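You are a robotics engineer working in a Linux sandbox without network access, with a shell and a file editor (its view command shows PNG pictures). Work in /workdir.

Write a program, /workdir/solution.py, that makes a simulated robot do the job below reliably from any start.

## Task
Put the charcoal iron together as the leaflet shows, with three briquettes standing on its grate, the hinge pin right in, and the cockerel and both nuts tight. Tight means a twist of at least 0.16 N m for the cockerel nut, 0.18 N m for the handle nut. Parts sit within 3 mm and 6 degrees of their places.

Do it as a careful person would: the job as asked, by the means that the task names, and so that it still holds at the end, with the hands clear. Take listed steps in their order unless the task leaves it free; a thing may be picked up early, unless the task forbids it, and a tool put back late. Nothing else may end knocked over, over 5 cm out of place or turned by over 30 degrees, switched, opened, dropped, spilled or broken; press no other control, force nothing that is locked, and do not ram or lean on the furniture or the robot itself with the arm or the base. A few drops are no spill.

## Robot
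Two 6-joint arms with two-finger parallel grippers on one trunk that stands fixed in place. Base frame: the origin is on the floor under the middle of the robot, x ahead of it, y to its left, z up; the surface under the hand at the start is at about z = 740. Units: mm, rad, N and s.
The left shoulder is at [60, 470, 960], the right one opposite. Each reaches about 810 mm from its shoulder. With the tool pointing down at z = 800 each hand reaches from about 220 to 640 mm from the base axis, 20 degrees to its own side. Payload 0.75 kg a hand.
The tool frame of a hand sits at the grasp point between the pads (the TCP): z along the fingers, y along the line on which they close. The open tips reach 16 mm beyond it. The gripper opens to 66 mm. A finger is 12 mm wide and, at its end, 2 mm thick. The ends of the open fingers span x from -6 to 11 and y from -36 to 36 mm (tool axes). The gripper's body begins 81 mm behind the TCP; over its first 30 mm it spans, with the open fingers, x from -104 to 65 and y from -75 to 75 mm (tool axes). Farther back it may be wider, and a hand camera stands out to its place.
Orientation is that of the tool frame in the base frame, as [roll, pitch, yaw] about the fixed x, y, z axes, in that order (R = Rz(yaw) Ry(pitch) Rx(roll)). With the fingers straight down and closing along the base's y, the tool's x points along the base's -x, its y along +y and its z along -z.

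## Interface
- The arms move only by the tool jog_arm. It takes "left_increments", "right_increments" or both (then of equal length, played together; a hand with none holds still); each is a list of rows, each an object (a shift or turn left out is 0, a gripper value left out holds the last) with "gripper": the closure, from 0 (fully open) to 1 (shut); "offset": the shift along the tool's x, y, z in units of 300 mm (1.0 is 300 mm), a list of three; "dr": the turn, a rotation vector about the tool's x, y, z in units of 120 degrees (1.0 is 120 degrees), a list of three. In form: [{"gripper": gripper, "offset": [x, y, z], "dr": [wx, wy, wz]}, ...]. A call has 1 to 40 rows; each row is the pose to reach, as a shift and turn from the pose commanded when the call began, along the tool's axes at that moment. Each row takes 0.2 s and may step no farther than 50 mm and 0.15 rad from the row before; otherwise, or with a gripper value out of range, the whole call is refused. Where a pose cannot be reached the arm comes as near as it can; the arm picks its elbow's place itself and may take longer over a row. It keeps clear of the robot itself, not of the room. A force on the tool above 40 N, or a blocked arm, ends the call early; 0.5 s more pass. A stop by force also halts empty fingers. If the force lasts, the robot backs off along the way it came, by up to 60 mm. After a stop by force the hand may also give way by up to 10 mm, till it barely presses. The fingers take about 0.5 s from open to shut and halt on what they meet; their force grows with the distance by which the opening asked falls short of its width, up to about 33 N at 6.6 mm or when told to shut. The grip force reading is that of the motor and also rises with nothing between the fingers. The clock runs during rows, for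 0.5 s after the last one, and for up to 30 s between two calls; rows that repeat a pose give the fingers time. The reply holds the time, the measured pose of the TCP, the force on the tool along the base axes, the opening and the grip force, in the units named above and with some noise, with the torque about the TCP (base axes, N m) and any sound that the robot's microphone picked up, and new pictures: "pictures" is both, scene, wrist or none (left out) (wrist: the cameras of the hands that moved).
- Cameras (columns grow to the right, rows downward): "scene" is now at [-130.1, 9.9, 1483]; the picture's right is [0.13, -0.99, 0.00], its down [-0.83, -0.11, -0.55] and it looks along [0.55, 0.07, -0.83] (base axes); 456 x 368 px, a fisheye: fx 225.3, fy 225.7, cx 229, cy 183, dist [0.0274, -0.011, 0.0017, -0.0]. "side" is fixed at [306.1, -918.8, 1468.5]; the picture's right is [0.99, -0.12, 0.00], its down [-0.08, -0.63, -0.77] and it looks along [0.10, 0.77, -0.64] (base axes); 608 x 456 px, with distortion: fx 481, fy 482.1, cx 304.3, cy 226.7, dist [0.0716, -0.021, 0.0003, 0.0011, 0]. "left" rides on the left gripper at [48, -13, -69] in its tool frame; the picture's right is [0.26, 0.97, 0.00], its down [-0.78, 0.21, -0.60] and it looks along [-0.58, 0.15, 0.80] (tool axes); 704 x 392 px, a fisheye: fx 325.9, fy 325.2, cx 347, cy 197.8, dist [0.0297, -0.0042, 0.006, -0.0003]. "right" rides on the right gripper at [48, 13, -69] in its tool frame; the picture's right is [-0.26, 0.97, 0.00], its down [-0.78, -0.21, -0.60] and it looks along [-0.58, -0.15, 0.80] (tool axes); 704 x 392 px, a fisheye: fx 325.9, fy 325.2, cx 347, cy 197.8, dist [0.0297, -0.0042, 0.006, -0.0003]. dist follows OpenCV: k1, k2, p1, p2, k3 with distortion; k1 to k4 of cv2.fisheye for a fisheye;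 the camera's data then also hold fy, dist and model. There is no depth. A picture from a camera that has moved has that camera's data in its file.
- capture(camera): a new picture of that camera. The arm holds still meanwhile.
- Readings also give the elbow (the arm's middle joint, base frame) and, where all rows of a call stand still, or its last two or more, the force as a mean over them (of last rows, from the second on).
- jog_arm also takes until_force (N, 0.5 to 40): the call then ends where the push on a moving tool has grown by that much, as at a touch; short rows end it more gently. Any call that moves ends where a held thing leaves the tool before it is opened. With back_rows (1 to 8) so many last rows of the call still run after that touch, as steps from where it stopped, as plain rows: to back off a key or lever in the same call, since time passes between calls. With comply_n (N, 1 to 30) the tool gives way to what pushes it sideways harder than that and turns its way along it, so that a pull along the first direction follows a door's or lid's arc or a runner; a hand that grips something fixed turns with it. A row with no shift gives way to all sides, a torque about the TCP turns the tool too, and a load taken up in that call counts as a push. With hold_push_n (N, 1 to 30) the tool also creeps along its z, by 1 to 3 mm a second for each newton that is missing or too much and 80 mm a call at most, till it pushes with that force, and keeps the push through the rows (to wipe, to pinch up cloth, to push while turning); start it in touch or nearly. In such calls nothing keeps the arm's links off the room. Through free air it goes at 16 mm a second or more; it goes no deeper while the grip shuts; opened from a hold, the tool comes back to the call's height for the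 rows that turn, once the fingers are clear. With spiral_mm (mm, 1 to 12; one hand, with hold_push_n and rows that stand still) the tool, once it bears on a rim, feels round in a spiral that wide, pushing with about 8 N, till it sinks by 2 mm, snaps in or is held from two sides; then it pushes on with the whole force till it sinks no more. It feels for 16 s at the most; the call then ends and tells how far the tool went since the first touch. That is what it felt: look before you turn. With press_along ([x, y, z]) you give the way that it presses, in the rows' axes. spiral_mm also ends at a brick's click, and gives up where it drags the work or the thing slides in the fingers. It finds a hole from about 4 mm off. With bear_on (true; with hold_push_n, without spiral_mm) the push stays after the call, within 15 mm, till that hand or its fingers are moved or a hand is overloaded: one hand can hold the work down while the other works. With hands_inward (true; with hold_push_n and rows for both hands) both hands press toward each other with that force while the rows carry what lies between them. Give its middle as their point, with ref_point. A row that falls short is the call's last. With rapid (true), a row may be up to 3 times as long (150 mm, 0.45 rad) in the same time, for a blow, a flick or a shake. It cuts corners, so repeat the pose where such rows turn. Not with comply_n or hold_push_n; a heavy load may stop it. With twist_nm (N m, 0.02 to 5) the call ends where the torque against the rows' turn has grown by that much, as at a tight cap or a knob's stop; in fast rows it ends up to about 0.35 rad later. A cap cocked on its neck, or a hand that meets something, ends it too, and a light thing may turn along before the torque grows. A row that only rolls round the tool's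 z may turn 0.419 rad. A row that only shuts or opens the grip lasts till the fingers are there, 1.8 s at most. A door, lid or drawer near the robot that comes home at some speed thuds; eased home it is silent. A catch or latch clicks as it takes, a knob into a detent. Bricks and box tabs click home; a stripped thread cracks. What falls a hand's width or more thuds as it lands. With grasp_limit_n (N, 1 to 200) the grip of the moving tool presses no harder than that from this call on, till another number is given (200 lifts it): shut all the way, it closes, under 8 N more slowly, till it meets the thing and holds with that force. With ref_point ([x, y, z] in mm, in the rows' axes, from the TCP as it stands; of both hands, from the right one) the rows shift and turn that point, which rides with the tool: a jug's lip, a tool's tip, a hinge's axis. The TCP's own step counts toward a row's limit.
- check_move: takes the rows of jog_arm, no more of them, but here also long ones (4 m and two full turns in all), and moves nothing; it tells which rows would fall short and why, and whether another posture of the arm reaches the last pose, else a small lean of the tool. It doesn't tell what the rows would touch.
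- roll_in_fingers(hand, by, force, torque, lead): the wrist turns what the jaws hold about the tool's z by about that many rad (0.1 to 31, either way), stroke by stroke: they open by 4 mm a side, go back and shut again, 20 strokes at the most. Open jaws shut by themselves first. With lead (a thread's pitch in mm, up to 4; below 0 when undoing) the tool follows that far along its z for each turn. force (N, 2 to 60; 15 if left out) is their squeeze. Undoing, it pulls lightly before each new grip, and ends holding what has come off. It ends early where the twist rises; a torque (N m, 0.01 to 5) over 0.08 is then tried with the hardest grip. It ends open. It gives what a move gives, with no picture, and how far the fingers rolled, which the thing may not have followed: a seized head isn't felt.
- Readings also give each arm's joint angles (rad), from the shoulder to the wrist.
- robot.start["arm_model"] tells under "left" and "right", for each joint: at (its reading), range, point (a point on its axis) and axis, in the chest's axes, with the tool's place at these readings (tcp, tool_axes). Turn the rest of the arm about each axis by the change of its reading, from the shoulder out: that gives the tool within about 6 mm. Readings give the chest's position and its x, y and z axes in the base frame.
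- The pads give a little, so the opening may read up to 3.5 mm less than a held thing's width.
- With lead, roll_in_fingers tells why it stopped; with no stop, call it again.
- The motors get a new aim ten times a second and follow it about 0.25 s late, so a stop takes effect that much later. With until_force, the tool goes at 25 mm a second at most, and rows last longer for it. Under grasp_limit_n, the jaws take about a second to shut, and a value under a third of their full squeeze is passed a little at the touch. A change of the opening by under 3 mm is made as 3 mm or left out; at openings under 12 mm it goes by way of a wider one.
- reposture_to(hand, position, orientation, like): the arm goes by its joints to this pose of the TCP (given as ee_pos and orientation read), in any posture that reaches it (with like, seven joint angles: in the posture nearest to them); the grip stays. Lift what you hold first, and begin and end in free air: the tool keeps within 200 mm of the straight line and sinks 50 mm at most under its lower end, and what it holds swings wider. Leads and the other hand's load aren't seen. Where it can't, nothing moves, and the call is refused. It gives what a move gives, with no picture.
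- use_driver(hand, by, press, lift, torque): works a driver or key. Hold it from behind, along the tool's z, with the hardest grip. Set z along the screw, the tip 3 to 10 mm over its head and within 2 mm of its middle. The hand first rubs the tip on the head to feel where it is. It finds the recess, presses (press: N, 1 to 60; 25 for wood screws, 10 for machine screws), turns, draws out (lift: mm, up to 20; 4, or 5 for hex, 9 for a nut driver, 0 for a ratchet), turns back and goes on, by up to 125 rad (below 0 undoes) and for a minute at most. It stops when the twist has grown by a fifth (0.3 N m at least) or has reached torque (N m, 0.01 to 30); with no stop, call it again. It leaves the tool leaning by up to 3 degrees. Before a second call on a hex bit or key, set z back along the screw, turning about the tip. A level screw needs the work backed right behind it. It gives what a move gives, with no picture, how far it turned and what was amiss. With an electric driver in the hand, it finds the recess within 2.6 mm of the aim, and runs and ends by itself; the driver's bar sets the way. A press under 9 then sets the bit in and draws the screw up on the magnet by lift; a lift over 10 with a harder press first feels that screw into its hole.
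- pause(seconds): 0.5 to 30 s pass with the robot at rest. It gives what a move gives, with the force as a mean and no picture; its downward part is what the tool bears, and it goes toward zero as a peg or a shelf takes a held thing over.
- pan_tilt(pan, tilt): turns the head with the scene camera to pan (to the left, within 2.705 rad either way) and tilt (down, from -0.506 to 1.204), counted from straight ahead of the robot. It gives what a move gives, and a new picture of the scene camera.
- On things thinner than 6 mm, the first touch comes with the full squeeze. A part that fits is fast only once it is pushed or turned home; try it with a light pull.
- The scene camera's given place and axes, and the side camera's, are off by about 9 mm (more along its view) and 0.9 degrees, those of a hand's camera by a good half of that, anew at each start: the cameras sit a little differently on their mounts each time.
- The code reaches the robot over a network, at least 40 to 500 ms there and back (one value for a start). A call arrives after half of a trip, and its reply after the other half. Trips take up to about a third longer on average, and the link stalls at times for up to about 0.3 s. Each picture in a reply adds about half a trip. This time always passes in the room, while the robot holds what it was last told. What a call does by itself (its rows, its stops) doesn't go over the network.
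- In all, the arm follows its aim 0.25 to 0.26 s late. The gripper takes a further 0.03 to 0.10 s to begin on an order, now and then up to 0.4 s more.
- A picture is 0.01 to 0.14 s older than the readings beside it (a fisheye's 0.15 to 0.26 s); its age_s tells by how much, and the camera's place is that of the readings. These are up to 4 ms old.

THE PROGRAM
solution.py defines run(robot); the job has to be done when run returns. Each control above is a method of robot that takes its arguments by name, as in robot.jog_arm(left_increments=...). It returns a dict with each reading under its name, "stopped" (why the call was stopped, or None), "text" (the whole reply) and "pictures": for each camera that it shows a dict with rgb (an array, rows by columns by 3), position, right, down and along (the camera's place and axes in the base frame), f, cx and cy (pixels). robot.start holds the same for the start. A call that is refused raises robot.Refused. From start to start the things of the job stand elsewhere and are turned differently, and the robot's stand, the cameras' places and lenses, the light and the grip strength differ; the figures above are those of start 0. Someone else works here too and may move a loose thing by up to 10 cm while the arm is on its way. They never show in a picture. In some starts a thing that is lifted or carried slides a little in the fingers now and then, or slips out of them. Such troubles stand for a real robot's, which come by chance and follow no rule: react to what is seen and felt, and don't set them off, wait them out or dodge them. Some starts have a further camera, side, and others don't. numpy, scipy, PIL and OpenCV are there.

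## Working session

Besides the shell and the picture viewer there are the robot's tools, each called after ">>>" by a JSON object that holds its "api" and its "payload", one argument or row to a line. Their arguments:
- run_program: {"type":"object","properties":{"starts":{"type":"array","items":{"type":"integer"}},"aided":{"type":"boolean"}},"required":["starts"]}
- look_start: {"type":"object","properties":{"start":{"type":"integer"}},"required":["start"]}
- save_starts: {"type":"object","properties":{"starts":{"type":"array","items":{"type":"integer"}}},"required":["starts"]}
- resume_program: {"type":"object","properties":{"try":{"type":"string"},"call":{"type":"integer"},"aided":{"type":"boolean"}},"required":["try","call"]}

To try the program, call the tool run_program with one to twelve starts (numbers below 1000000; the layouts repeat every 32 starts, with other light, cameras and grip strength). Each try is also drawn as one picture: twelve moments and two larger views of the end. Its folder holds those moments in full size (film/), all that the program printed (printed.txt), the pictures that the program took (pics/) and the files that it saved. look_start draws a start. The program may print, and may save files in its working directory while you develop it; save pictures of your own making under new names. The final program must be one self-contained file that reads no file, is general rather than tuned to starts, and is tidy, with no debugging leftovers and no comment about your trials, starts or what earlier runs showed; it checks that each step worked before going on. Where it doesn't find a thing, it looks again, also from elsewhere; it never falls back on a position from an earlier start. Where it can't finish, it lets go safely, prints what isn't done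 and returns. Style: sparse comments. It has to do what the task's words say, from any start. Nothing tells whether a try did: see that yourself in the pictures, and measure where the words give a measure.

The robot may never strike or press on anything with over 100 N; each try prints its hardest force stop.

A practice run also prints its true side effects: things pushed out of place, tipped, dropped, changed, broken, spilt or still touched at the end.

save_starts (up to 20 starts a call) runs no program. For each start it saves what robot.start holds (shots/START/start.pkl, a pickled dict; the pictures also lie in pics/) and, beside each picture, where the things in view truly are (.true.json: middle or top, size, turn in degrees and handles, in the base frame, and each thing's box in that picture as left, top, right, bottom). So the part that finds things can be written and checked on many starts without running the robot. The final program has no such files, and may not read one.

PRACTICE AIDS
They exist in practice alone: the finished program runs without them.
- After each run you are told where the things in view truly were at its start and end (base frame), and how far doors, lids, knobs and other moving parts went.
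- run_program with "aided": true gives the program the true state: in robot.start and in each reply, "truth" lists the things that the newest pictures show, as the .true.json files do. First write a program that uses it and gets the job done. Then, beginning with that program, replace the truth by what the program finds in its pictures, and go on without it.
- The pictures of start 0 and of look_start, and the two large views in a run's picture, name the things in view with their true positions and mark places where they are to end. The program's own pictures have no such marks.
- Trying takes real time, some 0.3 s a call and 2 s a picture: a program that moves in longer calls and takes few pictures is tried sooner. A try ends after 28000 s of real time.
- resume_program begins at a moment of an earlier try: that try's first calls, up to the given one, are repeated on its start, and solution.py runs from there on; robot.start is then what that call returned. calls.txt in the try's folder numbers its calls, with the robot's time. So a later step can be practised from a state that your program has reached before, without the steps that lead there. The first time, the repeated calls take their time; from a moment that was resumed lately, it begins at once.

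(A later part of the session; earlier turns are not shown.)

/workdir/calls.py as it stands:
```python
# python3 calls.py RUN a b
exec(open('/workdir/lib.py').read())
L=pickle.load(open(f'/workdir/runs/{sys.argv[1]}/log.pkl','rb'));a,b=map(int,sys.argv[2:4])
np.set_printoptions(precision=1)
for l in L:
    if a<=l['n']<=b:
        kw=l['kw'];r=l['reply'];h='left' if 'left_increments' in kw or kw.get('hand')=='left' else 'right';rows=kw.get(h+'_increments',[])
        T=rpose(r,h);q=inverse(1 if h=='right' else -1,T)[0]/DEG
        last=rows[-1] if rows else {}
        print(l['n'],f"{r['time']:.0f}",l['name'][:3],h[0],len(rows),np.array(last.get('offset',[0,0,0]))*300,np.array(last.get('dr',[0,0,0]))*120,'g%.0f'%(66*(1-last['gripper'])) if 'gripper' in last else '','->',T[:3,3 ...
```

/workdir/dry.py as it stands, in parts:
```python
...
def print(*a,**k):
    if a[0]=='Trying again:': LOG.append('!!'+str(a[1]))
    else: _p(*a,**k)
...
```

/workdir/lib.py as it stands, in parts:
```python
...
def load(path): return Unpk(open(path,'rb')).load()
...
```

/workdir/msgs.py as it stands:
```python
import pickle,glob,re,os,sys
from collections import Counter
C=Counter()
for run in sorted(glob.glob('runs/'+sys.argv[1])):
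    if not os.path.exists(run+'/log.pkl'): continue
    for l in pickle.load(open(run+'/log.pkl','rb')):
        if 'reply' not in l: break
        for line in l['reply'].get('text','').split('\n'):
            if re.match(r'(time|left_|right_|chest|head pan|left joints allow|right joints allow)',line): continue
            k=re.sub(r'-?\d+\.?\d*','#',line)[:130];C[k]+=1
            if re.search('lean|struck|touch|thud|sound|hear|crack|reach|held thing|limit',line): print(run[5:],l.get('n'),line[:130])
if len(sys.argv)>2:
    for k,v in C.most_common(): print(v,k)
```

>>> {"api": "run_program", "payload": {
  "starts": [192,193,194,195]
}}

```text
start 192: the program ran to its end; ended at 2235 s after 916 calls; force stops 0; side effects: none; picture: runs/033_start192/film.png
truly, at the start (base frame, mm): charcoal iron body middle [509.0, -21.0, 787.0], turned -89.0 degrees; air shutter middle [730.0, -362.0, 746.0], turned -52.0 degrees; fire grate middle [405.0, 208.0, 768.0], turned -88.0 degrees; charcoal briquette middle [565.0, 272.0, 762.0], turned -112.0 degrees; charcoal briquette middle [718.0, 280.0, 762.0], turned 152.0 degrees; charcoal briquette middle [505.0, 194.0, 762.0], turned -104.0 degrees; iron lid middle [281.0, 122.0, 792.0], turned 88.0 degrees; hinge pin middle [447.0, -385.0, 756.0], turned -88.0 degrees; heat shield middle [555.0, -268.0, 759.0], turned -74.0 degrees; wooden handle middle [336.0, -100.0, 752.0], turned 0.0 degrees; short sleeve middle [385.0, -268.0, 758.0], turned 129.0 degrees; long sleeve middle [275.0, -373.0, 759.0], turned -145.0 degrees; short sleeve middle [263.0, -45.0, 750.0], turned 0.0 degrees; long sleeve middle [395.0, -39.0, 759.0], turned 83.0 degrees; cockerel nut middle [261.0, -194.0, 749.0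], turned 0.0 degrees; handle nut middle [498.0, -507.0, 747.0], turned 132.0 degrees
truly, at the end (base frame, mm): charcoal iron body middle [316.0, -25.0, 787.0], turned 81.0 degrees; air shutter middle [300.0, -130.0, 779.0], turned 81.0 degrees; fire grate middle [315.0, -40.0, 780.0], turned 81.0 degrees; charcoal briquette middle [314.0, -40.0, 783.0], turned 141.0 degrees; charcoal briquette middle [307.0, -87.0, 783.0], turned 81.0 degrees; charcoal briquette middle [323.0, 6.0, 783.0], turned -39.0 degrees; iron lid middle [316.0, -24.0, 870.0], turned 81.0 degrees; hinge pin middle [305.0, -136.0, 825.0], turned 81.0 degrees; heat shield middle [315.0, -37.0, 842.0], turned 81.0 degrees; wooden handle middle [314.0, -38.0, 893.0], turned 80.0 degrees; short sleeve middle [305.0, -93.0, 831.0], turned 132.0 degrees; long sleeve middle [323.0, 17.0, 862.0], turned 99.0 degrees; short sleeve middle [323.0, 17.0, 831.0], turned -92.0 degrees; long sleeve middle [305.0, -91.0, 862.0], turned 163.0 degrees; cockerel nut middle [331.0, 64.0, 848.0], turned 70.0 degrees; handle nut middle [323.0, 16.0, 912.0], turned -49.0 degrees
46 175s Trying again: the grate seems to have moved
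47 183s Trying again: the grate is not where it was
73 262s Trying again: the body was not gripped well
599 1510s Trying again: the right arm was halted: stopped in row 6 (right hand): the held thing left the tool; the commanded pose is now the measured one
FINISHED
fitted 16 calls 916 t 2234.8 cpu 246

start 193: the program ran to its end; ended at 1909 s after 801 calls; force stops 0; side effects: none; picture: runs/033_start193/film.png
truly, at the start (base frame, mm): charcoal iron body middle [499.0, 74.0, 787.0], turned 87.0 degrees; air shutter middle [546.0, -100.0, 746.0], turned -170.0 degrees; fire grate middle [478.0, 314.0, 768.0], turned -79.0 degrees; charcoal briquette middle [708.0, 391.0, 762.0], turned 78.0 degrees; charcoal briquette middle [611.0, 335.0, 762.0], turned -27.0 degrees; charcoal briquette middle [630.0, 266.0, 762.0], turned -24.0 degrees; iron lid middle [337.0, 234.0, 792.0], turned -89.0 degrees; hinge pin middle [445.0, -376.0, 756.0], turned -88.0 degrees; heat shield middle [563.0, -293.0, 759.0], turned -101.0 degrees; wooden handle middle [337.0, -49.0, 752.0], turned -140.0 degrees; short sleeve middle [488.0, -102.0, 750.0], turned 143.0 degrees; long sleeve middle [281.0, -149.0, 759.0], turned 130.0 degrees; short sleeve middle [287.0, -404.0, 750.0], turned 143.0 degrees; long sleeve middle [379.0, -246.0, 767.0], turned -101.0 degrees; cockerel nut middle [289.0, -256.0, 749.0], turned 35.0 degrees; handle nut middle [407.0, -485.0, 747.0], turned 113.0 degrees
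truly, at the end (base frame, mm): charcoal iron body middle [322.0, -38.0, 787.0], turned 92.0 degrees; air shutter middle [326.0, -144.0, 779.0], turned 92.0 degrees; fire grate middle [323.0, -51.0, 780.0], turned 92.0 degrees; charcoal briquette middle [324.0, -102.0, 783.0], turned -27.0 degrees; charcoal briquette middle [323.0, -53.0, 783.0], turned -147.0 degrees; charcoal briquette middle [321.0, -5.0, 783.0], turned -147.0 degrees; iron lid middle [321.0, -37.0, 870.0], turned 92.0 degrees; hinge pin middle [332.0, -149.0, 825.0], turned 93.0 degrees; heat shield middle [321.0, -52.0, 842.0], turned -88.0 degrees; wooden handle middle [321.0, -51.0, 893.0], turned 92.0 degrees; short sleeve middle [324.0, -107.0, 831.0], turned 40.0 degrees; long sleeve middle [319.0, 3.0, 862.0], turned 132.0 degrees; short sleeve middle [319.0, 3.0, 831.0], turned 70.0 degrees; long sleeve middle [324.0, -106.0, 862.0], turned -88.0 degrees; cockerel nut middle [318.0, 53.0, 848.0], turned 65.0 degrees; handle nut middle [324.0, -107.0, 912.0], turned -84.0 degrees
59 206s Trying again: the body is not where it was
FINISHED
fitted 16 calls 801 t 1908.9 cpu 186

start 194: the program ran to its end; ended at 2511 s after 980 calls; force stops 0; side effects: none; picture: runs/033_start194/film.png
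truly, at the start (base frame, mm): charcoal iron body middle [581.0, 37.0, 787.0], turned -94.0 degrees; air shutter middle [636.0, -179.0, 746.0], turned -141.0 degrees; fire grate middle [516.0, 346.0, 768.0], turned -91.0 degrees; charcoal briquette middle [616.0, 406.0, 762.0], turned 49.0 degrees; charcoal briquette middle [704.0, 298.0, 762.0], turned 111.0 degrees; charcoal briquette middle [634.0, 246.0, 762.0], turned -69.0 degrees; iron lid middle [337.0, 276.0, 792.0], turned -86.0 degrees; hinge pin middle [431.0, -370.0, 756.0], turned -90.0 degrees; heat shield middle [532.0, -285.0, 759.0], turned -90.0 degrees; wooden handle middle [380.0, -42.0, 752.0], turned 166.0 degrees; short sleeve middle [360.0, -133.0, 750.0], turned -131.0 degrees; long sleeve middle [487.0, 10.0, 759.0], turned -136.0 degrees; short sleeve middle [469.0, -316.0, 758.0], turned -159.0 degrees; long sleeve middle [628.0, -375.0, 759.0], turned 137.0 degrees; cockerel nut middle [282.0, -377.0, 749.0], turned -43.0 degrees; handle nut middle [537.0, -403.0, 747.0], turned -168.0 degrees
truly, at the end (base frame, mm): charcoal iron body middle [323.0, -39.0, 787.0], turned 102.0 degrees; air shutter middle [346.0, -142.0, 779.0], turned 102.0 degrees; fire grate middle [325.0, -51.0, 780.0], turned 102.0 degrees; charcoal briquette middle [336.0, -100.0, 783.0], turned -78.0 degrees; charcoal briquette middle [327.0, -55.0, 783.0], turned -78.0 degrees; charcoal briquette middle [315.0, -5.0, 783.0], turned -138.0 degrees; iron lid middle [323.0, -38.0, 870.0], turned 103.0 degrees; hinge pin middle [353.0, -146.0, 825.0], turned 103.0 degrees; heat shield middle [325.0, -52.0, 842.0], turned -77.0 degrees; wooden handle middle [325.0, -52.0, 893.0], turned 103.0 degrees; short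 sleeve middle [314.0, 1.0, 831.0], turned -119.0 degrees; long sleeve middle [338.0, -105.0, 862.0], turned 38.0 degrees; short sleeve middle [338.0, -105.0, 831.0], turned -138.0 degrees; long sleeve middle [314.0, 2.0, 862.0], turned -141.0 degrees; cockerel nut middle [303.0, 49.0, 848.0], turned -171.0 degrees; handle nut middle [338.0, -106.0, 912.0], turned -10.0 degrees
399 1097s Trying again: the hinge pin was not gripped well
407 1111s Trying again: the hinge pin was not gripped well
532 1433s Trying again: there is no room to grip the cockerel
538 1470s Trying again: there is no room to grip the cockerel
544 1505s Trying again: there is no room to grip the cockerel
801 2105s Trying again: the nut seems to have moved
802 2107s Trying again: the nut is not where it was
FINISHED
fitted 16 calls 980 t 2511.2 cpu 263

start 195: the program ran to its end; ended at 2359 s after 908 calls; force stops 1, the hardest at 40 N; side effects: none; picture: runs/033_start195/film.png
truly, at the start (base frame, mm): charcoal iron body middle [507.0, 108.0, 787.0], turned -100.0 degrees; air shutter middle [397.0, -450.0, 746.0], turned 53.0 degrees; fire grate middle [485.0, 343.0, 768.0], turned -81.0 degrees; charcoal briquette middle [554.0, 530.0, 762.0], turned -149.0 degrees; charcoal briquette middle [600.0, 455.0, 762.0], turned 72.0 degrees; charcoal briquette middle [586.0, 313.0, 762.0], turned 23.0 degrees; iron lid middle [319.0, 356.0, 792.0], turned -96.0 degrees; hinge pin middle [435.0, -299.0, 756.0], turned -86.0 degrees; heat shield middle [558.0, -241.0, 759.0], turned -107.0 degrees; wooden handle middle [318.0, 101.0, 752.0], turned 129.0 degrees; short sleeve middle [630.0, -66.0, 750.0], turned 56.0 degrees; long sleeve middle [323.0, -58.0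, 759.0], turned -31.0 degrees; short sleeve middle [515.0, -438.0, 750.0], turned -128.0 degrees; long sleeve middle [384.0, -7.0, 759.0], turned 173.0 degrees; cockerel nut middle [304.0, -244.0, 752.0], turned 138.0 degrees; handle nut middle [537.0, -357.0, 747.0], turned 173.0 degrees
truly, at the end (base frame, mm): charcoal iron body middle [321.0, 19.0, 787.0], turned 79.0 degrees; air shutter middle [302.0, -86.0, 779.0], turned 79.0 degrees; fire grate middle [320.0, 4.0, 780.0], turned 79.0 degrees; charcoal briquette middle [309.0, -45.0, 783.0], turned -101.0 degrees; charcoal briquette middle [318.0, 3.0, 783.0], turned 19.0 degrees; charcoal briquette middle [327.0, 48.0, 783.0], turned 79.0 degrees; iron lid middle [322.0, 20.0, 870.0], turned 79.0 degrees; hinge pin middle [307.0, -92.0, 825.0], turned 79.0 degrees; heat shield middle [318.0, 5.0, 842.0], turned -101.0 degrees; wooden handle middle [319.0, 6.0, 893.0], turned -101.0 degrees; short sleeve middle [309.0, -49.0, 831.0], turned 151.0 degrees; long sleeve middle [330.0, 60.0, 862.0], turned -120.0 degrees; short sleeve middle [329.0, 59.0, 831.0], turned -168.0 degrees; long sleeve middle [309.0, -48.0, 862.0], turned -158.0 degrees; cockerel nut middle [338.0, 107.0, 848.0], turned 67.0 degrees; handle nut middle [309.0, -48.0, 912.0], turned -40.0 degrees
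358 1011s Trying again: the hinge pin has fallen off
457 1286s Trying again: the cockerel did not go on its stud
FINISHED
fitted 16 calls 908 t 2359.2 cpu 201
```

```bash
cd /workdir; python3 msgs.py '033_*' | cut -c1-220; awk '$1>=318 && $1<=400' runs/033_start195/trace.txt | cut -c1-170
```

```text
033_start192 599 heard: thud
033_start192 599 stopped in row 6 (right hand): the held thing left the tool; the commanded pose is now the measured one
033_start195 317 stopped in row 1 (right hand): the force on the tool passed its limit at 40 N (the readings are from after the stop); the commande
318 880s look r hinge pin:-
318 880s == CK 6 cpu138
318 880s plan hinge pin[ 432. -301.  814.] r1@[ 432. -301.] r15@[302. -93.]
320 891s look r lid:0.50/0.21[-0.9 -0.8 -0.8][0.  0.1 0.1] hinge pin:-
321 895s look r lid:0.70/0.55[0.6 0.1 0.3][-0.1  0.2 -0.2] hinge pin:-
322 900s look r lid:0.52/0.35[ 0.1 -0.1 -0.3][-0.2  0.2  0.1] hinge pin:-
325 907s look r hinge pin:-
328 917s watch [ 0.3 -2.5  0.3] [ 0.1 -0.  -0.1]
328 917s look l lid:0.67/0.92[ 0.3 -0.2 -0.3][0.3 0.1 0.5] hinge pin:-
328 917s watch [ 0.1 -2.5  0.7] [ 0.1  0.2 -0.1]
330 923s approach r gap17.7 F[1. 0. 2.] [ 1.6 -0.8  0.9]
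331 925s slide r gap17.7 F[ 8.  6. -3.] 83 [ 1.2 -0.6 -1.8] -1.3
332 926s slide r gap17.7 F[ 8.  4. -3.] 79.0 [ 0.4  0.2 -1.1] -0.4
333 928s slide r gap17.7 F[ 6.  5. -4.] 69.6 [-0.6  0.4 -0.6] 0.7
334 930s slide r gap17.7 F[ 7.  6. -4.] 60.2 [ 0.9  0.6 -0.5] -0.8
335 932s slide r gap17.7 F[ 7.  6. -3.] 50.9 [ 0.7  1.6 -1.3] -0.4
336 934s slide r gap17.7 F[ 6.  6. -3.] 41.5 [-0.4 -1.4 -1.5] 0.1
337 935s slide r gap17.7 F[ 6.  5. -4.] 32.1 [ 1.2 -1.8 -0.7] -1.6
338 937s slide r gap17.7 F[ 6.  5. -3.] 22.8 [ 0.7 -0.4 -1.2] -0.7
339 939s slide r gap17.7 F[ 6.  6. -2.] 13.4 [ 2.   0.5 -0.7] -1.9
340 941s slide r gap17.7 F[ 6.  5. -4.] 4.0 [ 0.1 -0.6 -1.3] -0.2
342 944s bear r gap18.0 F[ 7.  6. -4.] -1.4 [-2.2  0.  -0.8]
345 949s == CK 6 cpu141
346 951s look r hinge pin:-
346 951s seated hinge pin[302. -94. 826.] [0. 0. 0.] [0. 0. 0.] score0.02 n139 share0.24
347 957s look r hinge pin:-
347 957s seated hinge pin[302. -94. 826.] [0. 0. 0.] [0. 0. 0.] score0.03 n122 share0.25
349 966s look r hinge pin:-
349 966s seated hinge pin[302. -94. 826.] [0. 0. 0.] [0. 0. 0.] score0.00 n110 share0.23
349 966s lost hinge pin[302. -94. 826.]
350 972s identify missing ['hinge pin']
351 978s identify missing ['hinge pin']
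352 982s identify missing ['hinge pin']
352 982s among hinge pin 0.0 None
353 989s identify missing ['hinge pin']
353 989s among hinge pin 0.0 None
355 998s identify missing []
358 1011s among hinge pin 49.8 [-1.  -0.3  0. ]
358 1011s !! Trying again: the hinge pin has fallen off
358 1011s == CK 6 cpu153
358 1011s plan hinge pin[ 432. -298.  757.] r1@[ 432. -298.] r15@[301. -94.]
361 1026s look r hinge pin:0.55/1.00[0.7 0.3 0.9][0.  0.  3.1]
362 1029s look r hinge pin:0.62/1.00[0.5 0.3 0. ][ 0.  -0.3  8.9]
363 1031s look r hinge pin:0.62/1.00[0.5 0.3 0.1][ 0.2 -0.1  7.9]
365 1034s reached r gap26.0 F[-3. -2.  4.] [-0.1  0.1 -0.3]
366 1035s close r gap14.6 F[-4. -2.  2.] w16
367 1038s look r hinge pin:0.49/0.90[-1.3 -0.2 -1.7][ 1.2 -7.1  8.1]
367 1038s == CK 6 cpu154
367 1038s plan hinge pin[ 434. -297.  810.] r2@[ 434. -297.] r15@[301. -94.]
369 1049s look r lid:0.51/0.21[-0.3 -1.1 -0.7][0.2 0.1 0.2] hinge pin:0.41/0.91[-0.4  0.1 -0.9][ 1.  -7.8  2. ]
370 1053s look r lid:0.69/0.51[0.5 0.3 0.4][-0.1  0.2 -0.2] hinge pin:0.44/0.88[ 0.  0. -0.][0.5 0.2 1.9]
371 1057s look r lid:0.47/0.32[ 0.  -0.8 -0.2][-0.3  0.1  0.2] hinge pin:0.37/0.91[ 0.6  0.1 -0.5][ 1.3 -7.1  2.9]
374 1065s look r hinge pin:0.47/0.87[0.3 0.1 0.2][-0.7  0.8 -4.7]
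377 1075s watch [ 0.2 -1.3  0.1] [-0.2 -0.2 -0.1]
377 1075s look l lid:0.58/1.00[ 0.8 -0.6  0.2][-0.1 -0.1  0.3] hinge pin:0.49/0.88[0.9 1.7 0. ][ -0.9  -0.5 -15.4]
377 1075s watch [-0.2 -1.8  0.6] [ 0.2 -0.2 -0.1]
379 1082s approach r gap14.6 F[ 8.  6. -3.] [-0.2 -0.3  0.6]
380 1083s slide r gap14.6 F[ 8.  5. -3.] 83 [-1.8  0.5 -0.1] 1.8
381 1085s slide r gap14.6 F[ 7.  5. -3.] 79.0 [-2.1  1.  -0.4] 2.2
382 1086s slide r gap14.6 F[ 7.  6. -4.] 69.6 [-1.3  0.9 -0. ] 1.5
383 1088s slide r gap14.6 F[ 8.  5. -4.] 60.2 [-0.   0.4 -0.9] 0.1
384 1090s slide r gap14.6 F[ 7.  6. -4.] 50.9 [-0.2  1.1 -0.8] 0.4
385 1092s slide r gap14.6 F[ 7.  6. -4.] 41.5 [-0.4  1.1 -1.4] 0.6
386 1094s slide r gap14.6 F[ 6.  6. -4.] 32.1 [-0.2  0.6 -0.5] 0.3
387 1096s slide r gap14.6 F[ 6.  5. -4.] 22.8 [-2.8  0.7  0.1] 2.9
388 1098s slide r gap14.6 F[ 5.  5. -3.] 13.4 [-0.  -0.2 -0. ] -0.0
389 1100s slide r gap14.6 F[ 6.  6. -3.] 4.0 [-0.9  0.6 -0.1] 1.0
391 1103s bear r gap14.6 F[ 8.  6. -4.] 0.5 [-3.8  1.5 -0.1]
394 1108s == CK 6 cpu158
395 1109s look r hinge pin:0.60/0.28[-0.9 -0.5 -1.4][ 0.2  2.5 -0. ]
395 1109s seated hinge pin[303. -94. 826.] [ 0.  -1.3  0.3] [ 0.7  0.  -0.1] score0.60 n161 share0.28
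395 1109s == CK 7 cpu159
395 1109s plan cockerel[ 302. -244.  752.] r16@[ 302. -244.] r25@[ 310. -420.] r40@[ 310. -420.] r60@[460.  90.] l0@[460.  90.] l0@[334. 104.]
397 1121s look r cockerel:0.67/1.00[ 0.4 -0.7 -0.5][-1.  -0.2 -0.8]
398 1124s look r cockerel:0.54/0.97[ 0.3 -0.3  0.1][0.9 0.2 0.2]
399 1126s look r cockerel:0.54/0.96[-0.1 -1.5 -0.3][ 0.  -0.2 -0.5]
```

View /workdir/runs/033_start195/film.png

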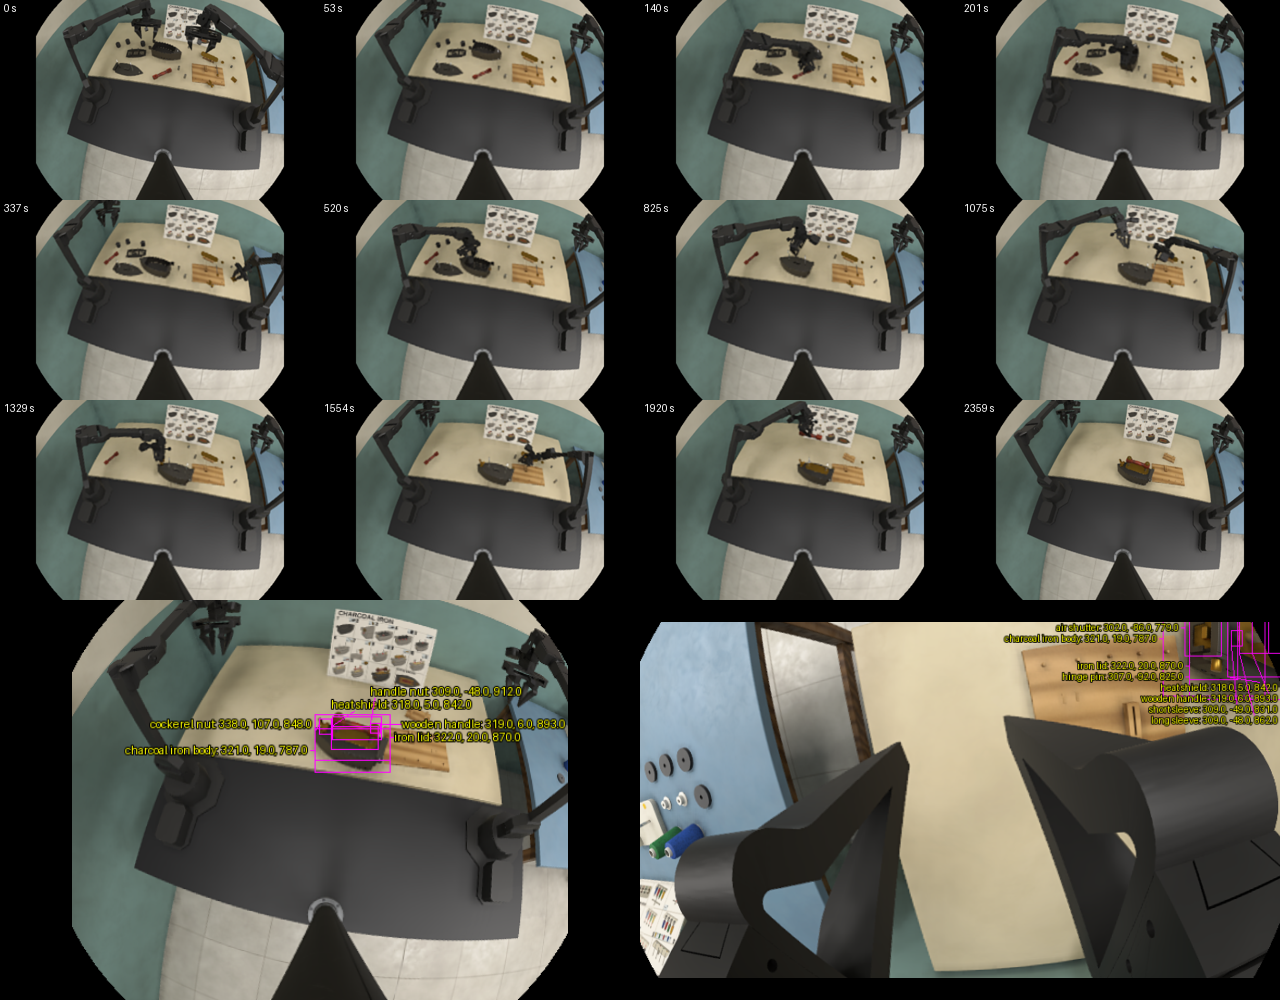

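```bash
cd /workdir; awk '$1>=308 && $1<=318' runs/033_start195/trace.txt | cut -c1-170; python3 calls.py 033_start195 315 319 | cut -c1-330; python3 calls.py 029_start132 435 438 | cut -c1-230; python3 - <<'E'
import pickle
L=pickle.load(open('/workdir/runs/033_start195/log.pkl','rb'))
print(L[317]['reply']['text'][:900])
E
echo; awk '$1>=390 && $1<=420' runs/033_start194/trace.txt | cut -c1-170
```

```text
308 850s look l lid:0.71/0.47[-12.4  22.   -0.4][ 0.1 -0.1 -2.6]
309 855s look l lid:0.84/0.84[-0.2 -0.2 -0.8][-0.  -0.1  0.1]
309 855s dragged [317.  14.]79 hand [336.  23.]82 plan [321.  20.]79
309 855s == CK 6 cpu136
309 855s drags [317.  14.]79
309 855s == CK 6 cpu137
309 855s plan hinge pin[ 433. -297.  756.] r2@[ 433. -297.] r15@[302. -93.]
312 868s look r hinge pin:0.50/1.00[ 0.1 -1.  -0.1][-0.5  0.   5.6]
313 871s look r hinge pin:0.64/1.00[-0.1 -0.5 -0.1][-0.4 -0.1 -4.2]
314 873s look r hinge pin:0.61/1.00[-0.3 -0.2 -0.2][-0.1 -0.3 -3.4]
316 876s reached r gap26.0 F[-4. -2.  3.] [ 0.4 -0.8  0.7]
317 878s close r gap18.0 F[2. 1. 3.] w16
318 880s look r hinge pin:-
318 880s == CK 6 cpu138
318 880s plan hinge pin[ 432. -301.  814.] r1@[ 432. -301.] r15@[302. -93.]
315 875 jog r 4 [ 5.1 -2.5 10.2] [ 0.6  0.6 -0.1]  -> [ 389.2 -304.8  771.4] q [ 3.6 36.7 18.7] gap 26.0 F [-1. -0.  2.] 0.02 
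316 876 jog r 3 [-5.2  2.5  1.5] [-0.4 -0.6 -0.1]  -> [ 390.3 -303.2  767.6] q [ 3.9 36.2 18.7] gap 26.0 F [-4. -2.  3.] 0.04 
317 878 jog r 1 [0 0 0] [0 0 0] g0 -> [ 391.1 -303.1  767.8] q [ 3.8 36.2 18.8] gap 18.0 F [2. 1. 3.] 0.05 stopped in row 1 (right hand): the force on the to
318 880 jog r 9 [ -3.8   2.8 -64.3] [-0.6 -1.   0. ]  -> [ 389.5 -305.6  825.7] q [ 3.4 45.6 19.2] gap 17.7 F [ 0.  0. -6.] -0.03 
319 886 jog r 22 [-50.4  91.9   5.9] [ -4.6  -6.4 -90.9]  -> [ 437.9 -211.4  833.6] q [  9.9  48.9 -69.5] gap 17.7 F [-6. -4. -1.] 0.02 
435 1224 jog r 8 [0. 0. 0.] [  -0.   -0. -180.]  -> [289.7  47.9 901.8] q [ -0.5  80.6 -34.3] gap 14.6 F [ 5. 13.  1.] -0.02 
436 1226 jog r 4 [ 0.8  4.8 45.9] [-1.1  4.4 -1.5]  -> [290.7  48.1 894.6] q [ -1.9  82.9 -35.2] gap 16.3 F [ -9. -25.  23.] 0.04 
437 1227 jog r 1 [0 0 0] [0 0 0] g0 -> [285.9  52.3 881.5] q [ -2.3  81.9 -35.1] gap 0.0 F [-1. -3. -4.] 0.01 stopped in row 1 (right hand): the force on the to
438 1228 jog r 1 [0 0 0] [0 0 0] g17 -> [288.5  51.4 881.6] q [ -2.1  81.8 -35.1] gap 16.6 F [ 1. -0. -3.] 0.01 
time: 877.5
left_ee_pos: [407.2, 434.9, 1081.3]
left_orientation: [3.117, -0.254, 3.019]
left_wrist_force: [0.4, 0.1, -0.6]
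left_mean force: [4.64, -0.29, 0.41]
left_ft_torque: [0.08, 0.0, -0.03]
left_finger_gap: 65.7
left_gripper_force: 0.0
left_joint angles: [0.115, 0.138, 0.0, 1.347, -0.028, 1.911, -0.016]
left_elbow: [159.9, 457.9, 1249.0]
right_ee_pos: [391.1, -303.1, 767.8]
right_orientation: [3.096, 0.009, -3.077]
right_wrist_force: [1.8, 0.6, 2.8]
right_mean force: [-4.32, -1.81, 5.55]
right_ft_torque: [-0.15, 0.16, 0.05]
right_finger_gap: 18.0
right_gripper_force: 0.6
right_joint angles: [0.445, 0.445, 0.0, 2.04, 0.068, 0.634, 0.326]
right_elbow: [225.1, -390.9, 1205.1]
right joints allow a turn about the tool's z of: [2.618, -3.316]
chest position: [-0.0, 0.1, 960.1]
chest axes: [[1.0, 0.0, 0.0001], [0.0, 1.0, 0.0], [-0.0001, 0.0, 1.0]]
head pan, tilt: [0.22, 1.201]
stops so fa

392 1086s look r hinge pin:0.51/1.00[-1.2 -1.4 -0.5][-0.1  0.2  5. ]
393 1088s look r hinge pin:0.60/1.00[-0.7 -0.2 -0.4][-0.  -0.1 -1.6]
394 1090s look r hinge pin:0.54/1.00[-0.3  0.  -0.1][0.  0.3 0.7]
396 1093s reached r gap25.8 F[-0. -0.  3.] [ 0.2 -0.5  1.3]
397 1094s close r gap22.5 F[ 2. -0.  3.] w16
399 1097s !! Trying again: the hinge pin was not gripped well
399 1097s == CK 6 cpu142
399 1097s plan hinge pin[ 428. -368.  757.] r1@[ 428. -368.] r15@[ 352. -145.]
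400 1100s look r hinge pin:0.51/1.00[ 1.  -0.1  0.3][-0.  -0.5 11.7]
401 1102s look r hinge pin:0.61/1.00[ 0.3 -0.1 -0.3][-0.1 -0.1 -1.7]
402 1104s look r hinge pin:0.62/1.00[-0.8 -0.1 -0.1][-0.1  0.3  0.5]
404 1107s reached r gap25.5 F[-0.  0.  3.] [1.6 0.5 0.9]
405 1108s close r gap22.5 F[ 1.  1. 10.] w16
407 1111s !! Trying again: the hinge pin was not gripped well
407 1111s == CK 6 cpu143
407 1111s plan hinge pin[ 428. -368.  757.] r1@[ 428. -368.] r15@[ 352. -145.]
408 1113s look r hinge pin:0.50/1.00[0.4 0.6 0.3][ 0.2 -0.2 14.4]
409 1116s look r hinge pin:0.58/1.00[-0.1  0.7  0.1][ 0.4  0.2 -1.9]
410 1118s look r hinge pin:0.51/1.00[-0.2  0.6 -0.1][ 0.2  0.3 -1.5]
412 1120s reached r gap25.5 F[2. 1. 3.] [ 0.5 -0.5 -0.9]
413 1122s close r gap14.7 F[2. 1. 6.] w16
414 1124s look r hinge pin:0.53/0.88[0.3 0.2 0.2][ 0.2  0.3 -1.8]
414 1124s == CK 6 cpu144
414 1124s plan hinge pin[ 427. -368.  809.] r1@[ 427. -368.] r15@[ 352. -145.]
417 1137s look r lid:0.43/0.17[ 0.1  1.1 -0.7][ 0.4 -0.1  0.2] hinge pin:0.44/0.86[-0.1 -0.3  0.8][-0.3  7.   3.7]
418 1141s look r lid:0.48/0.74[-0.6  0.3 -0.4][ 0.1  0.4 -0. ] hinge pin:0.44/0.88[-0.   0.1  0.1][ 0.4 -0.2  0.1]
419 1145s look r lid:0.53/0.42[-0.4 -0.  -0.7][0.1 0.4 0. ] hinge pin:0.34/0.89[ 0.8 -0.  -0.3][-0.2 -7.2 -3.9]
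```

```bash
cd /workdir; awk '$1>=505 && $1<=575' runs/033_start194/trace.txt | cut -c1-170; echo; awk '$1>=448 && $1<=500' runs/033_start195/trace.txt | cut -c1-170;  echo; awk '$1>=40 && $1<=80' runs/033_start192/trace.txt | cut -c1-170
```

```text
507 1358s bear r gap7.5 F[ 3.  6. 12.] 0.1 [-1.9 -0.4 -7.6]
512 1373s pulled r gap7.5 F[ 8. 16. -9.] False 6.8 0.0
518 1382s close r gap7.5 F[ -7. -13.  -0.] w7
519 1385s stroke r gap7.5 F[ -8. -15.   4.] 148.0 [ 1.6  1.7 -2.8] [0.07, 0.03, 0.02] False [0. 0. 0.]
525 1394s == CK 7 cpu163
526 1395s look r cockerel:-
526 1395s seated cockerel[307.  53. 848.] [0. 0. 0.] [0. 0. 0.] score0.21 n423 share1.00
528 1403s look r cockerel:0.49/1.00[-2.3 -0.5  3.8][-0.9  2.1  8. ]
528 1403s seated cockerel[305.  53. 852.] [0.8 1.2 4. ] [ 1.7 -0.7  7.8] score0.49 n396 share1.00
530 1418s look r cockerel:0.64/1.00[-0.1 -0.4  4.9][-0.6  3.2  8.5]
530 1418s seated cockerel[306.  52. 853.] [-0.   0.3  4.8] [ 2.1 -2.   8.3] score0.64 n447 share1.00
532 1433s look r cockerel:0.53/1.00[ 0.4 -0.1  1.7][ 0.6 -0.2  0.3]
532 1433s !! Trying again: there is no room to grip the cockerel
532 1433s == CK 7 cpu178
533 1435s look r cockerel:0.53/1.00[ 1.2 -0.3 -2.4][0.6 2.3 8.4]
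533 1435s seated cockerel[307.  51. 857.] [-0.6 -0.3  8.8] [ 0.9 -1.8  8.3] score0.53 n342 share1.00
535 1444s look r cockerel:0.59/1.00[-0.1 -0.   5.1][-0.1  3.3  8.2]
535 1444s seated cockerel[307.  51. 853.] [ 0.2 -0.1  4.6] [ 2.  -2.2  7.9] score0.59 n422 share1.00
536 1454s look r cockerel:0.68/1.00[-0.1 -0.1  4.8][ 0.2  3.1 -6.6]
536 1454s seated cockerel[306.  51. 853.] [0.1 0.5 4.9] [ 2.1 -1.8 -6.4] score0.68 n426 share1.00
538 1470s look r cockerel:0.55/1.00[0.6 0.1 1.2][ 0.1 -0.3  0.1]
538 1470s !! Trying again: there is no room to grip the cockerel
538 1470s == CK 7 cpu193
539 1472s look r cockerel:0.55/1.00[ 0.6 -0.6 -2.8][ 0.5  2.4 -6. ]
539 1472s seated cockerel[307.  51. 857.] [-0.6 -0.   8.9] [ 1.4 -1.5 -5.7] score0.55 n336 share1.00
541 1481s look r cockerel:0.57/1.00[ 0.3 -0.2  4.4][-0.1  2.7 -4.7]
541 1481s seated cockerel[307.  51. 852.] [-0.2 -0.   4.1] [ 2.1 -1.3 -4.5] score0.57 n420 share1.00
542 1491s look r cockerel:0.61/1.00[-0.3 -0.5  5.3][ 0.5  3.  -6. ]
542 1491s seated cockerel[307.  51. 853.] [-0.1  0.5  5. ] [ 2.  -1.9 -5.9] score0.61 n423 share1.00
544 1505s look r cockerel:0.57/1.00[0.4 0.  2.3][ 0.2  0.6 -0.5]
544 1505s !! Trying again: there is no room to grip the cockerel
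544 1505s == CK 7 cpu207
545 1507s look r cockerel:0.55/1.00[ 0.7 -0.5 -2.7][ 0.8  2.2 -6.3]
545 1507s seated cockerel[308.  51. 857.] [-0.6 -0.1  8.8] [ 1.2 -1.6 -6. ] score0.55 n341 share1.00
547 1516s look r cockerel:0.57/1.00[0.5 0.5 4.6][-0.   2.2  7.4]
547 1516s seated cockerel[308.  51. 853.] [-0.  -0.6  4.4] [ 1.2 -1.4  7.1] score0.57 n413 share1.00
548 1527s look r cockerel:0.69/1.00[-0.5 -0.4  5. ][-0.2  2.9  8.6]
548 1527s seated cockerel[307.  51. 853.] [0.2 0.6 4.8] [ 1.8 -1.8  8.5] score0.69 n413 share1.00
550 1544s look r cockerel:0.55/1.00[ 0.8 -0.3  1.1][ 0.  -0.2  0.6]
551 1546s look r cockerel:0.51/0.88[0.6 0.5 0.5][ 0.1  0.5 -0.5]
552 1548s look r cockerel:0.52/0.89[ 0.1 -0.2  0.8][0.  0.6 0.3]
554 1551s reached r gap12.0 F[1. 3. 2.] [-0.3  1.1 -0.1]
555 1552s close r gap7.5 F[5. 9. 7.] w7
558 1555s close r gap7.5 F[ -8. -16.   0.] w7
559 1558s stroke r gap7.5 F[0. 2. 3.] 92.6 [ 3.5 -3.4 -1.6] [-0.22, 0.09, 0.05] False [0. 0. 0.]
562 1561s close r gap7.2 F[-0. -1.  1.] w7
563 1563s stroke r gap7.2 F[ -4. -11.  -0.] 148.0 [0.  0.1 2.1] [0.26, -0.14, 0.04] False [-1.2  1.2  0. ]
568 1570s close r gap7.5 F[1. 4. 6.] w7
569 1573s stroke r gap7.5 F[1. 3. 7.] 148.0 [ 0.1  0.1 -0.8] [-0.09, -0.01, 0.0] False [-1.2  1.1  0. ]
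574 1580s close r gap7.5 F[ -5. -13.   2.] w7
575 1583s stroke r gap7.5 F[ -6. -14.   2.] 148.0 [-0.2  1.1 -0.5] [0.27, -0.05, 0.08] False [-1.2  1.1  0. ]

448 1264s approach l gap7.4 F[-0. -1.  2.] [-0.1  0.3  0.4]
450 1267s bear l gap7.4 F[-1.  0. 10.] 3.8 [-0.3  2.5 -6.3]
453 1275s bear l gap7.4 F[-1.  2.  9.] 2.5 [-0.3  3.8 -5. ]
456 1284s bear l gap7.4 F[-4.  5. 10.] 2.4 [-0.1  3.7 -4.9]
457 1286s !! Trying again: the cockerel did not go on its stud
457 1286s == CK 7 cpu169
457 1286s plan cockerel[334. 107. 874.] l1@[334. 107.] l1@[334. 104.]
458 1288s look l lid:0.70/0.24[ 2.  -1.8  1.5][0.2 0.2 1.6] cockerel:0.49/0.84[-3.2 -0.2 -2. ][-0.1  3.7 -1.3]
459 1291s look l lid:0.51/0.47[-0.3  0.1  0.1][-0.2  0.2  0.2] cockerel:0.52/0.85[-0.1 -0.  -1.6][ 0.  -0.3 -0.1]
460 1297s look l lid:0.62/0.31[-0.5  0.8  3.5][ 0.7  0.4 -0. ] cockerel:0.47/0.84[-0.8  0.3 -1.9][0.6 0.3 0.3]
463 1306s look l cockerel:0.46/0.83[-0.7 -0.2 -1.8][-0.1  0.2 -0.5]
467 1319s watch [ 1.   1.  -2.2] [ 0.5 -0.5 -0.4]
467 1319s look r lid:0.56/0.93[-0.6  1.6 -0.1][-0.2 -0.1 -0.3] cockerel:0.53/0.84[-3.6 -1.2 -4.5][ 1.  -1.5  0.1]
467 1319s watch [ 1.1  1.1 -3.6] [ 0.5 -0.6 -0.3]
470 1329s approach l gap7.4 F[ 6. -7. -3.] [-0.7  1.3 -1.9]
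472 1332s approach l gap7.4 F[0. 0. 2.] [-1.6  0.1 -1.8]
474 1335s approach l gap7.4 F[0. 1. 1.] [ 0.9 -0.9  0.9]
476 1339s approach l gap7.4 F[ 1. -0.  2.] [-1.3  1.2 -1.8]
479 1344s bear l gap7.4 F[-0. -2.  9.] 2.3 [-0.2  1.6 -4.8]
482 1352s bear l gap7.4 F[ 2. -3. 10.] 0.9 [-0.5  3.4 -3.4]
487 1369s pulled l gap7.4 F[  2.  -3. -13.] False 7.4 0.2
493 1378s close l gap7.4 F[-4.  6.  1.] w7
494 1382s stroke l gap7.4 F[-4.  4.  2.] 143.0 [-0.6  0.3 -0.4] [0.06, -0.11, -0.01] False [0. 0. 0.]
499 1390s close l gap7.1 F[0. 1. 6.] w7
500 1392s stroke l gap7.1 F[-3.  3.  7.] 143.1 [ 1.1 -0.2  1.3] [-0.09, -0.1, 0.03] False [ 0.2 -0.1  0. ]

40 156s bear l gap17.9 F[-9.  1.  6.] -1.1 [-0.7 -0.6 -4.9]
43 161s look l lid:0.80/0.46[ 0.1  0.2 -0.6][0.  0.3 0.1]
43 161s == CK 0 cpu64
43 161s drags [511. -17.]-89 l[31. 48.]n16->[420.  49.]7c1 l[152.  39.]n10->[360.  86.]73c1 l[112.  49.]n2->[335.  89.]82c1
43 161s plan grate[407. 208. 768.] l0@[407. 208.] l0@[430. 300.]
44 170s look l grate:0.64/0.75[-0.2 -1.   0.4][0.3 0.1 0.1]
45 173s look l grate:-
46 175s !! Trying again: the grate seems to have moved
46 175s == CK 0 cpu70
46 175s drags [511. -17.]-89 l[31. 48.]n16->[420.  49.]7c1 l[152.  39.]n10->[360.  86.]73c1 l[112.  49.]n2->[335.  89.]82c1
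46 175s plan grate[407. 208. 768.] l15@[407. 208.] l15@[400. 300.]
47 183s look l grate:-
47 183s lost grate[407. 208. 768.]
47 183s !! Trying again: the grate is not where it was
47 183s == CK 0 cpu76
48 188s identify missing []
48 188s drags [510. -17.]-89 l[31. 48.]n16->[420.  49.]7c1 l[152.  39.]n10->[360.  86.]73c1 l[112.  49.]n2->[335.  90.]82c1
48 188s plan grate[360. 138. 768.] l0@[360. 138.] l0@[430. 300.]
50 207s look l grate:0.62/0.76[-0.9  0.3  0.4][-0.3  0.2 -0.2]
51 209s look l grate:0.58/0.62[ 0.1 -0.5  0.3][0.3 0.2 0. ]
52 212s look l grate:0.56/0.61[0.3 0.3 0.2][ 0.4  0.1 -0.1]
54 215s reached l gap61.9 F[-1.  2.  3.] [ 1.8 -1.2  1.4]
55 217s close l gap51.7 F[0. 1. 7.] w51.9
56 219s look l grate:0.48/0.62[ 0.6 -0.  -0.8][ 0.2 -0.2  0. ]
56 219s plan grate[362. 138. 823.] l1@[362. 138.] l1@[430. 300.]
58 228s look l grate:0.46/0.62[ 0.2 -0.3 -0.3][-0.1 -0.1  0.1]
62 234s bear l gap51.7 F[ 2. -1. 12.] -0.8 [ 0.   0.1 -2.7]
65 239s look l grate:0.56/0.67[-0.6  0.5 -0.2][0.3 0.2 0.4]
65 239s == CK 0 cpu89
65 239s drags [510. -17.]-89 l[31. 48.]n16->[420.  50.]7c0 l[152.  39.]n10->[360.  87.]73c0 l[112.  49.]n2->[335.  90.]82c0
66 250s look l body:0.60/0.38[-1.1  0.7  0.7][-0.2  0.   0.2]
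67 252s look l body:0.56/0.25[-0.7 -0.2  0.3][-0.1  0.2  0.1]
68 254s look l body:0.45/0.23[-0.1 -0.3  0.3][-0.2 -0.   0.1]
70 258s reached l gap14.4 F[-7.  4.  2.] [ 0.6 -0.8  2.8]
71 259s close l gap7.2 F[ 2. -2.  1.] w4.0
73 262s !! Trying again: the body was not gripped well
73 262s == CK 0 cpu96
73 262s drags [511. -17.]-89 l[31. 48.]n16->[420.  50.]7c0 l[152.  39.]n10->[360.  87.]73c0 l[112.  49.]n2->[335.  90.]82c0
74 270s look l body:0.59/0.37[-1.4  3.5  0. ][-0.2 -0.  -1.6]
75 272s look l body:0.55/0.24[ 0.2 -0.1  0.2][-0.1 -0.  -0. ]
76 274s look l body:0.47/0.22[-0.2 -0.  -0.1][-0.1  0.1 -0. ]
78 278s reached l gap14.1 F[ 3. -2.  3.] [0.8 0.5 0.3]
79 279s close l gap3.8 F[ 8. -3.  6.] w4.0
```

```bash
cd /workdir; python3 calls.py 033_start194 512 526 | cut -c1-230; python3 sheet.py 033_start194 393,394,401,402 2>&1 | tail -3; cat sheet.py
```

```text
512 1373 jog r 5 [ 1.4 -2.3 -8.4] [-0.2  0.3 -0.7]  -> [306.4  56.2 867.6] q [ -1.9  84.9 147. ] gap 7.5 F [ 8. 16. -9.] -0.01 
513 1375 jog r 4 [-4.5 -4.1 27.3] [ 1.2 -1.9 -0.1]  -> [306.6  56.2 867.5] q [ -1.9  83.8 147. ] gap 7.5 F [ 5. 12.  8.] -0.01 
514 1376 jog r 1 [0 0 0] [0 0 0] g25 -> [304.9  56.  864.6] q [ -2.   83.6 147.1] gap 24.6 F [3. 7. 1.] 0.0 
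515 1377 jog r 3 [  1.7   5.8 -50. ] [-1.1  2.   0.5]  -> [305.4  57.2 898.8] q [ -2.   88.9 147. ] gap 24.6 F [-1.  2. -3.] 0.04 
516 1379 jog r 8 [0. 0. 0.] [  -0.   -0. -180.]  -> [305.6  57.1 902.5] q [ -1.9  88.9 -32.7] gap 24.6 F [-0. -1. -2.] 0.02 
517 1381 jog r 4 [ 6.1  2.5 51.3] [-1.7  2.3  0.1]  -> [307.6  55.9 871.2] q [ -1.8  84.7 -32.9] gap 24.6 F [0. 0. 3.] -0.01 
518 1382 jog r 1 [0 0 0] [0 0 0] g0 -> [306.9  55.5 868.7] q [ -1.7  85.  -33.1] gap 7.5 F [ -7. -13.  -0.] 0.0 
519 1385 jog r 11 [0. 0. 0.] [  0.    0.  179.9]  -> [307.7  53.5 868. ] q [ -1.6  86.  146.4] gap 7.5 F [ -8. -15.   4.] 0.02 
520 1386 jog r 1 [0 0 0] [0 0 0] g25 -> [309.1  55.9 867.7] q [ -1.6  85.1 146.6] gap 24.6 F [0. 0. 2.] 0.0 
521 1387 jog r 3 [  0.9   2.5 -31.6] [-0.4  0.3  0.4]  -> [310.3  57.3 896.6] q [ -1.7  90.6 147. ] gap 24.6 F [-2. -2.  0.] 0.0 
522 1389 jog r 8 [0. 0. 0.] [  -0.   -0. -180.]  -> [309.   58.  894.1] q [ -1.8  90.  -32.3] gap 24.6 F [2. 5. 2.] -0.03 
523 1390 jog r 4 [ 1.6  3.4 31.5] [-0.4  0.3 -0.4]  -> [309.8  58.7 894. ] q [ -1.5  85.4 -32.8] gap 25.5 F [ -5. -13.  24.] 0.04 
524 1391 jog r 1 [0 0 0] [0 0 0] g25 -> [309.8  58.7 894. ] q [ -1.5  85.4 -32.8] gap 25.5 F [ -5. -11.  24.] 0.01 
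525 1394 jog r 8 [ -0.7  -3.1 -51.5] [ 0.4 -0.3  0.3]  -> [309.1  56.7 915. ] q [ -1.9  93.9 -32.9] gap 24.6 F [ -6. -14.  -3.] 0.01 
526 1395 jog r 3 [-0.4  0.5 -0. ] [-0.2 -0.1 -0. ]  -> [309.3  56.9 916.4] q [ -1.9  94.4 -33. ] gap 24.6 F [ -5. -13.  -1.] -0.04 
import sys,cv2,numpy as np,glob
# sheet.py run n1,n2,.. [crop x0,y0,x1,y1 of 1056x588] [scale]
run=glob.glob(f'/workdir/runs/{sys.argv[1]}*')[0] if '_' not in sys.argv[1] else f'/workdir/runs/{sys.argv[1]}'
c=list(map(int,sys.argv[3].split(','))) if len(sys.argv)>3 else [230,60,830,520];z=float(sys.argv[4]) if len(sys.argv)>4 else 1
ims=[]
for n in sys.argv[2].split(','):
    im=cv2.imread(f'{run}/dbg/{int(n):04d}.jpg')[c[1]:c[3],c[0]:c[2]];im=cv2.resize(im,None,fx=z,fy=z,interpolation=cv2.INTER_AREA if z<1 else cv2.INTER_CUBIC).copy()
    cv2.putText(im,n,(5,20),0,.7,(255,255,255),2);ims.append(im)
k=max(1,1850//ims[0].shape[1]);k=min(k,len(ims));ims+=[ims[0]*0]*(-len(ims)%k)
cv2.imwrite('/workdir/v/a.png',np.vstack([np.hstack(ims[i:i+k]) for i in range(0,len(ims),k)]))
```

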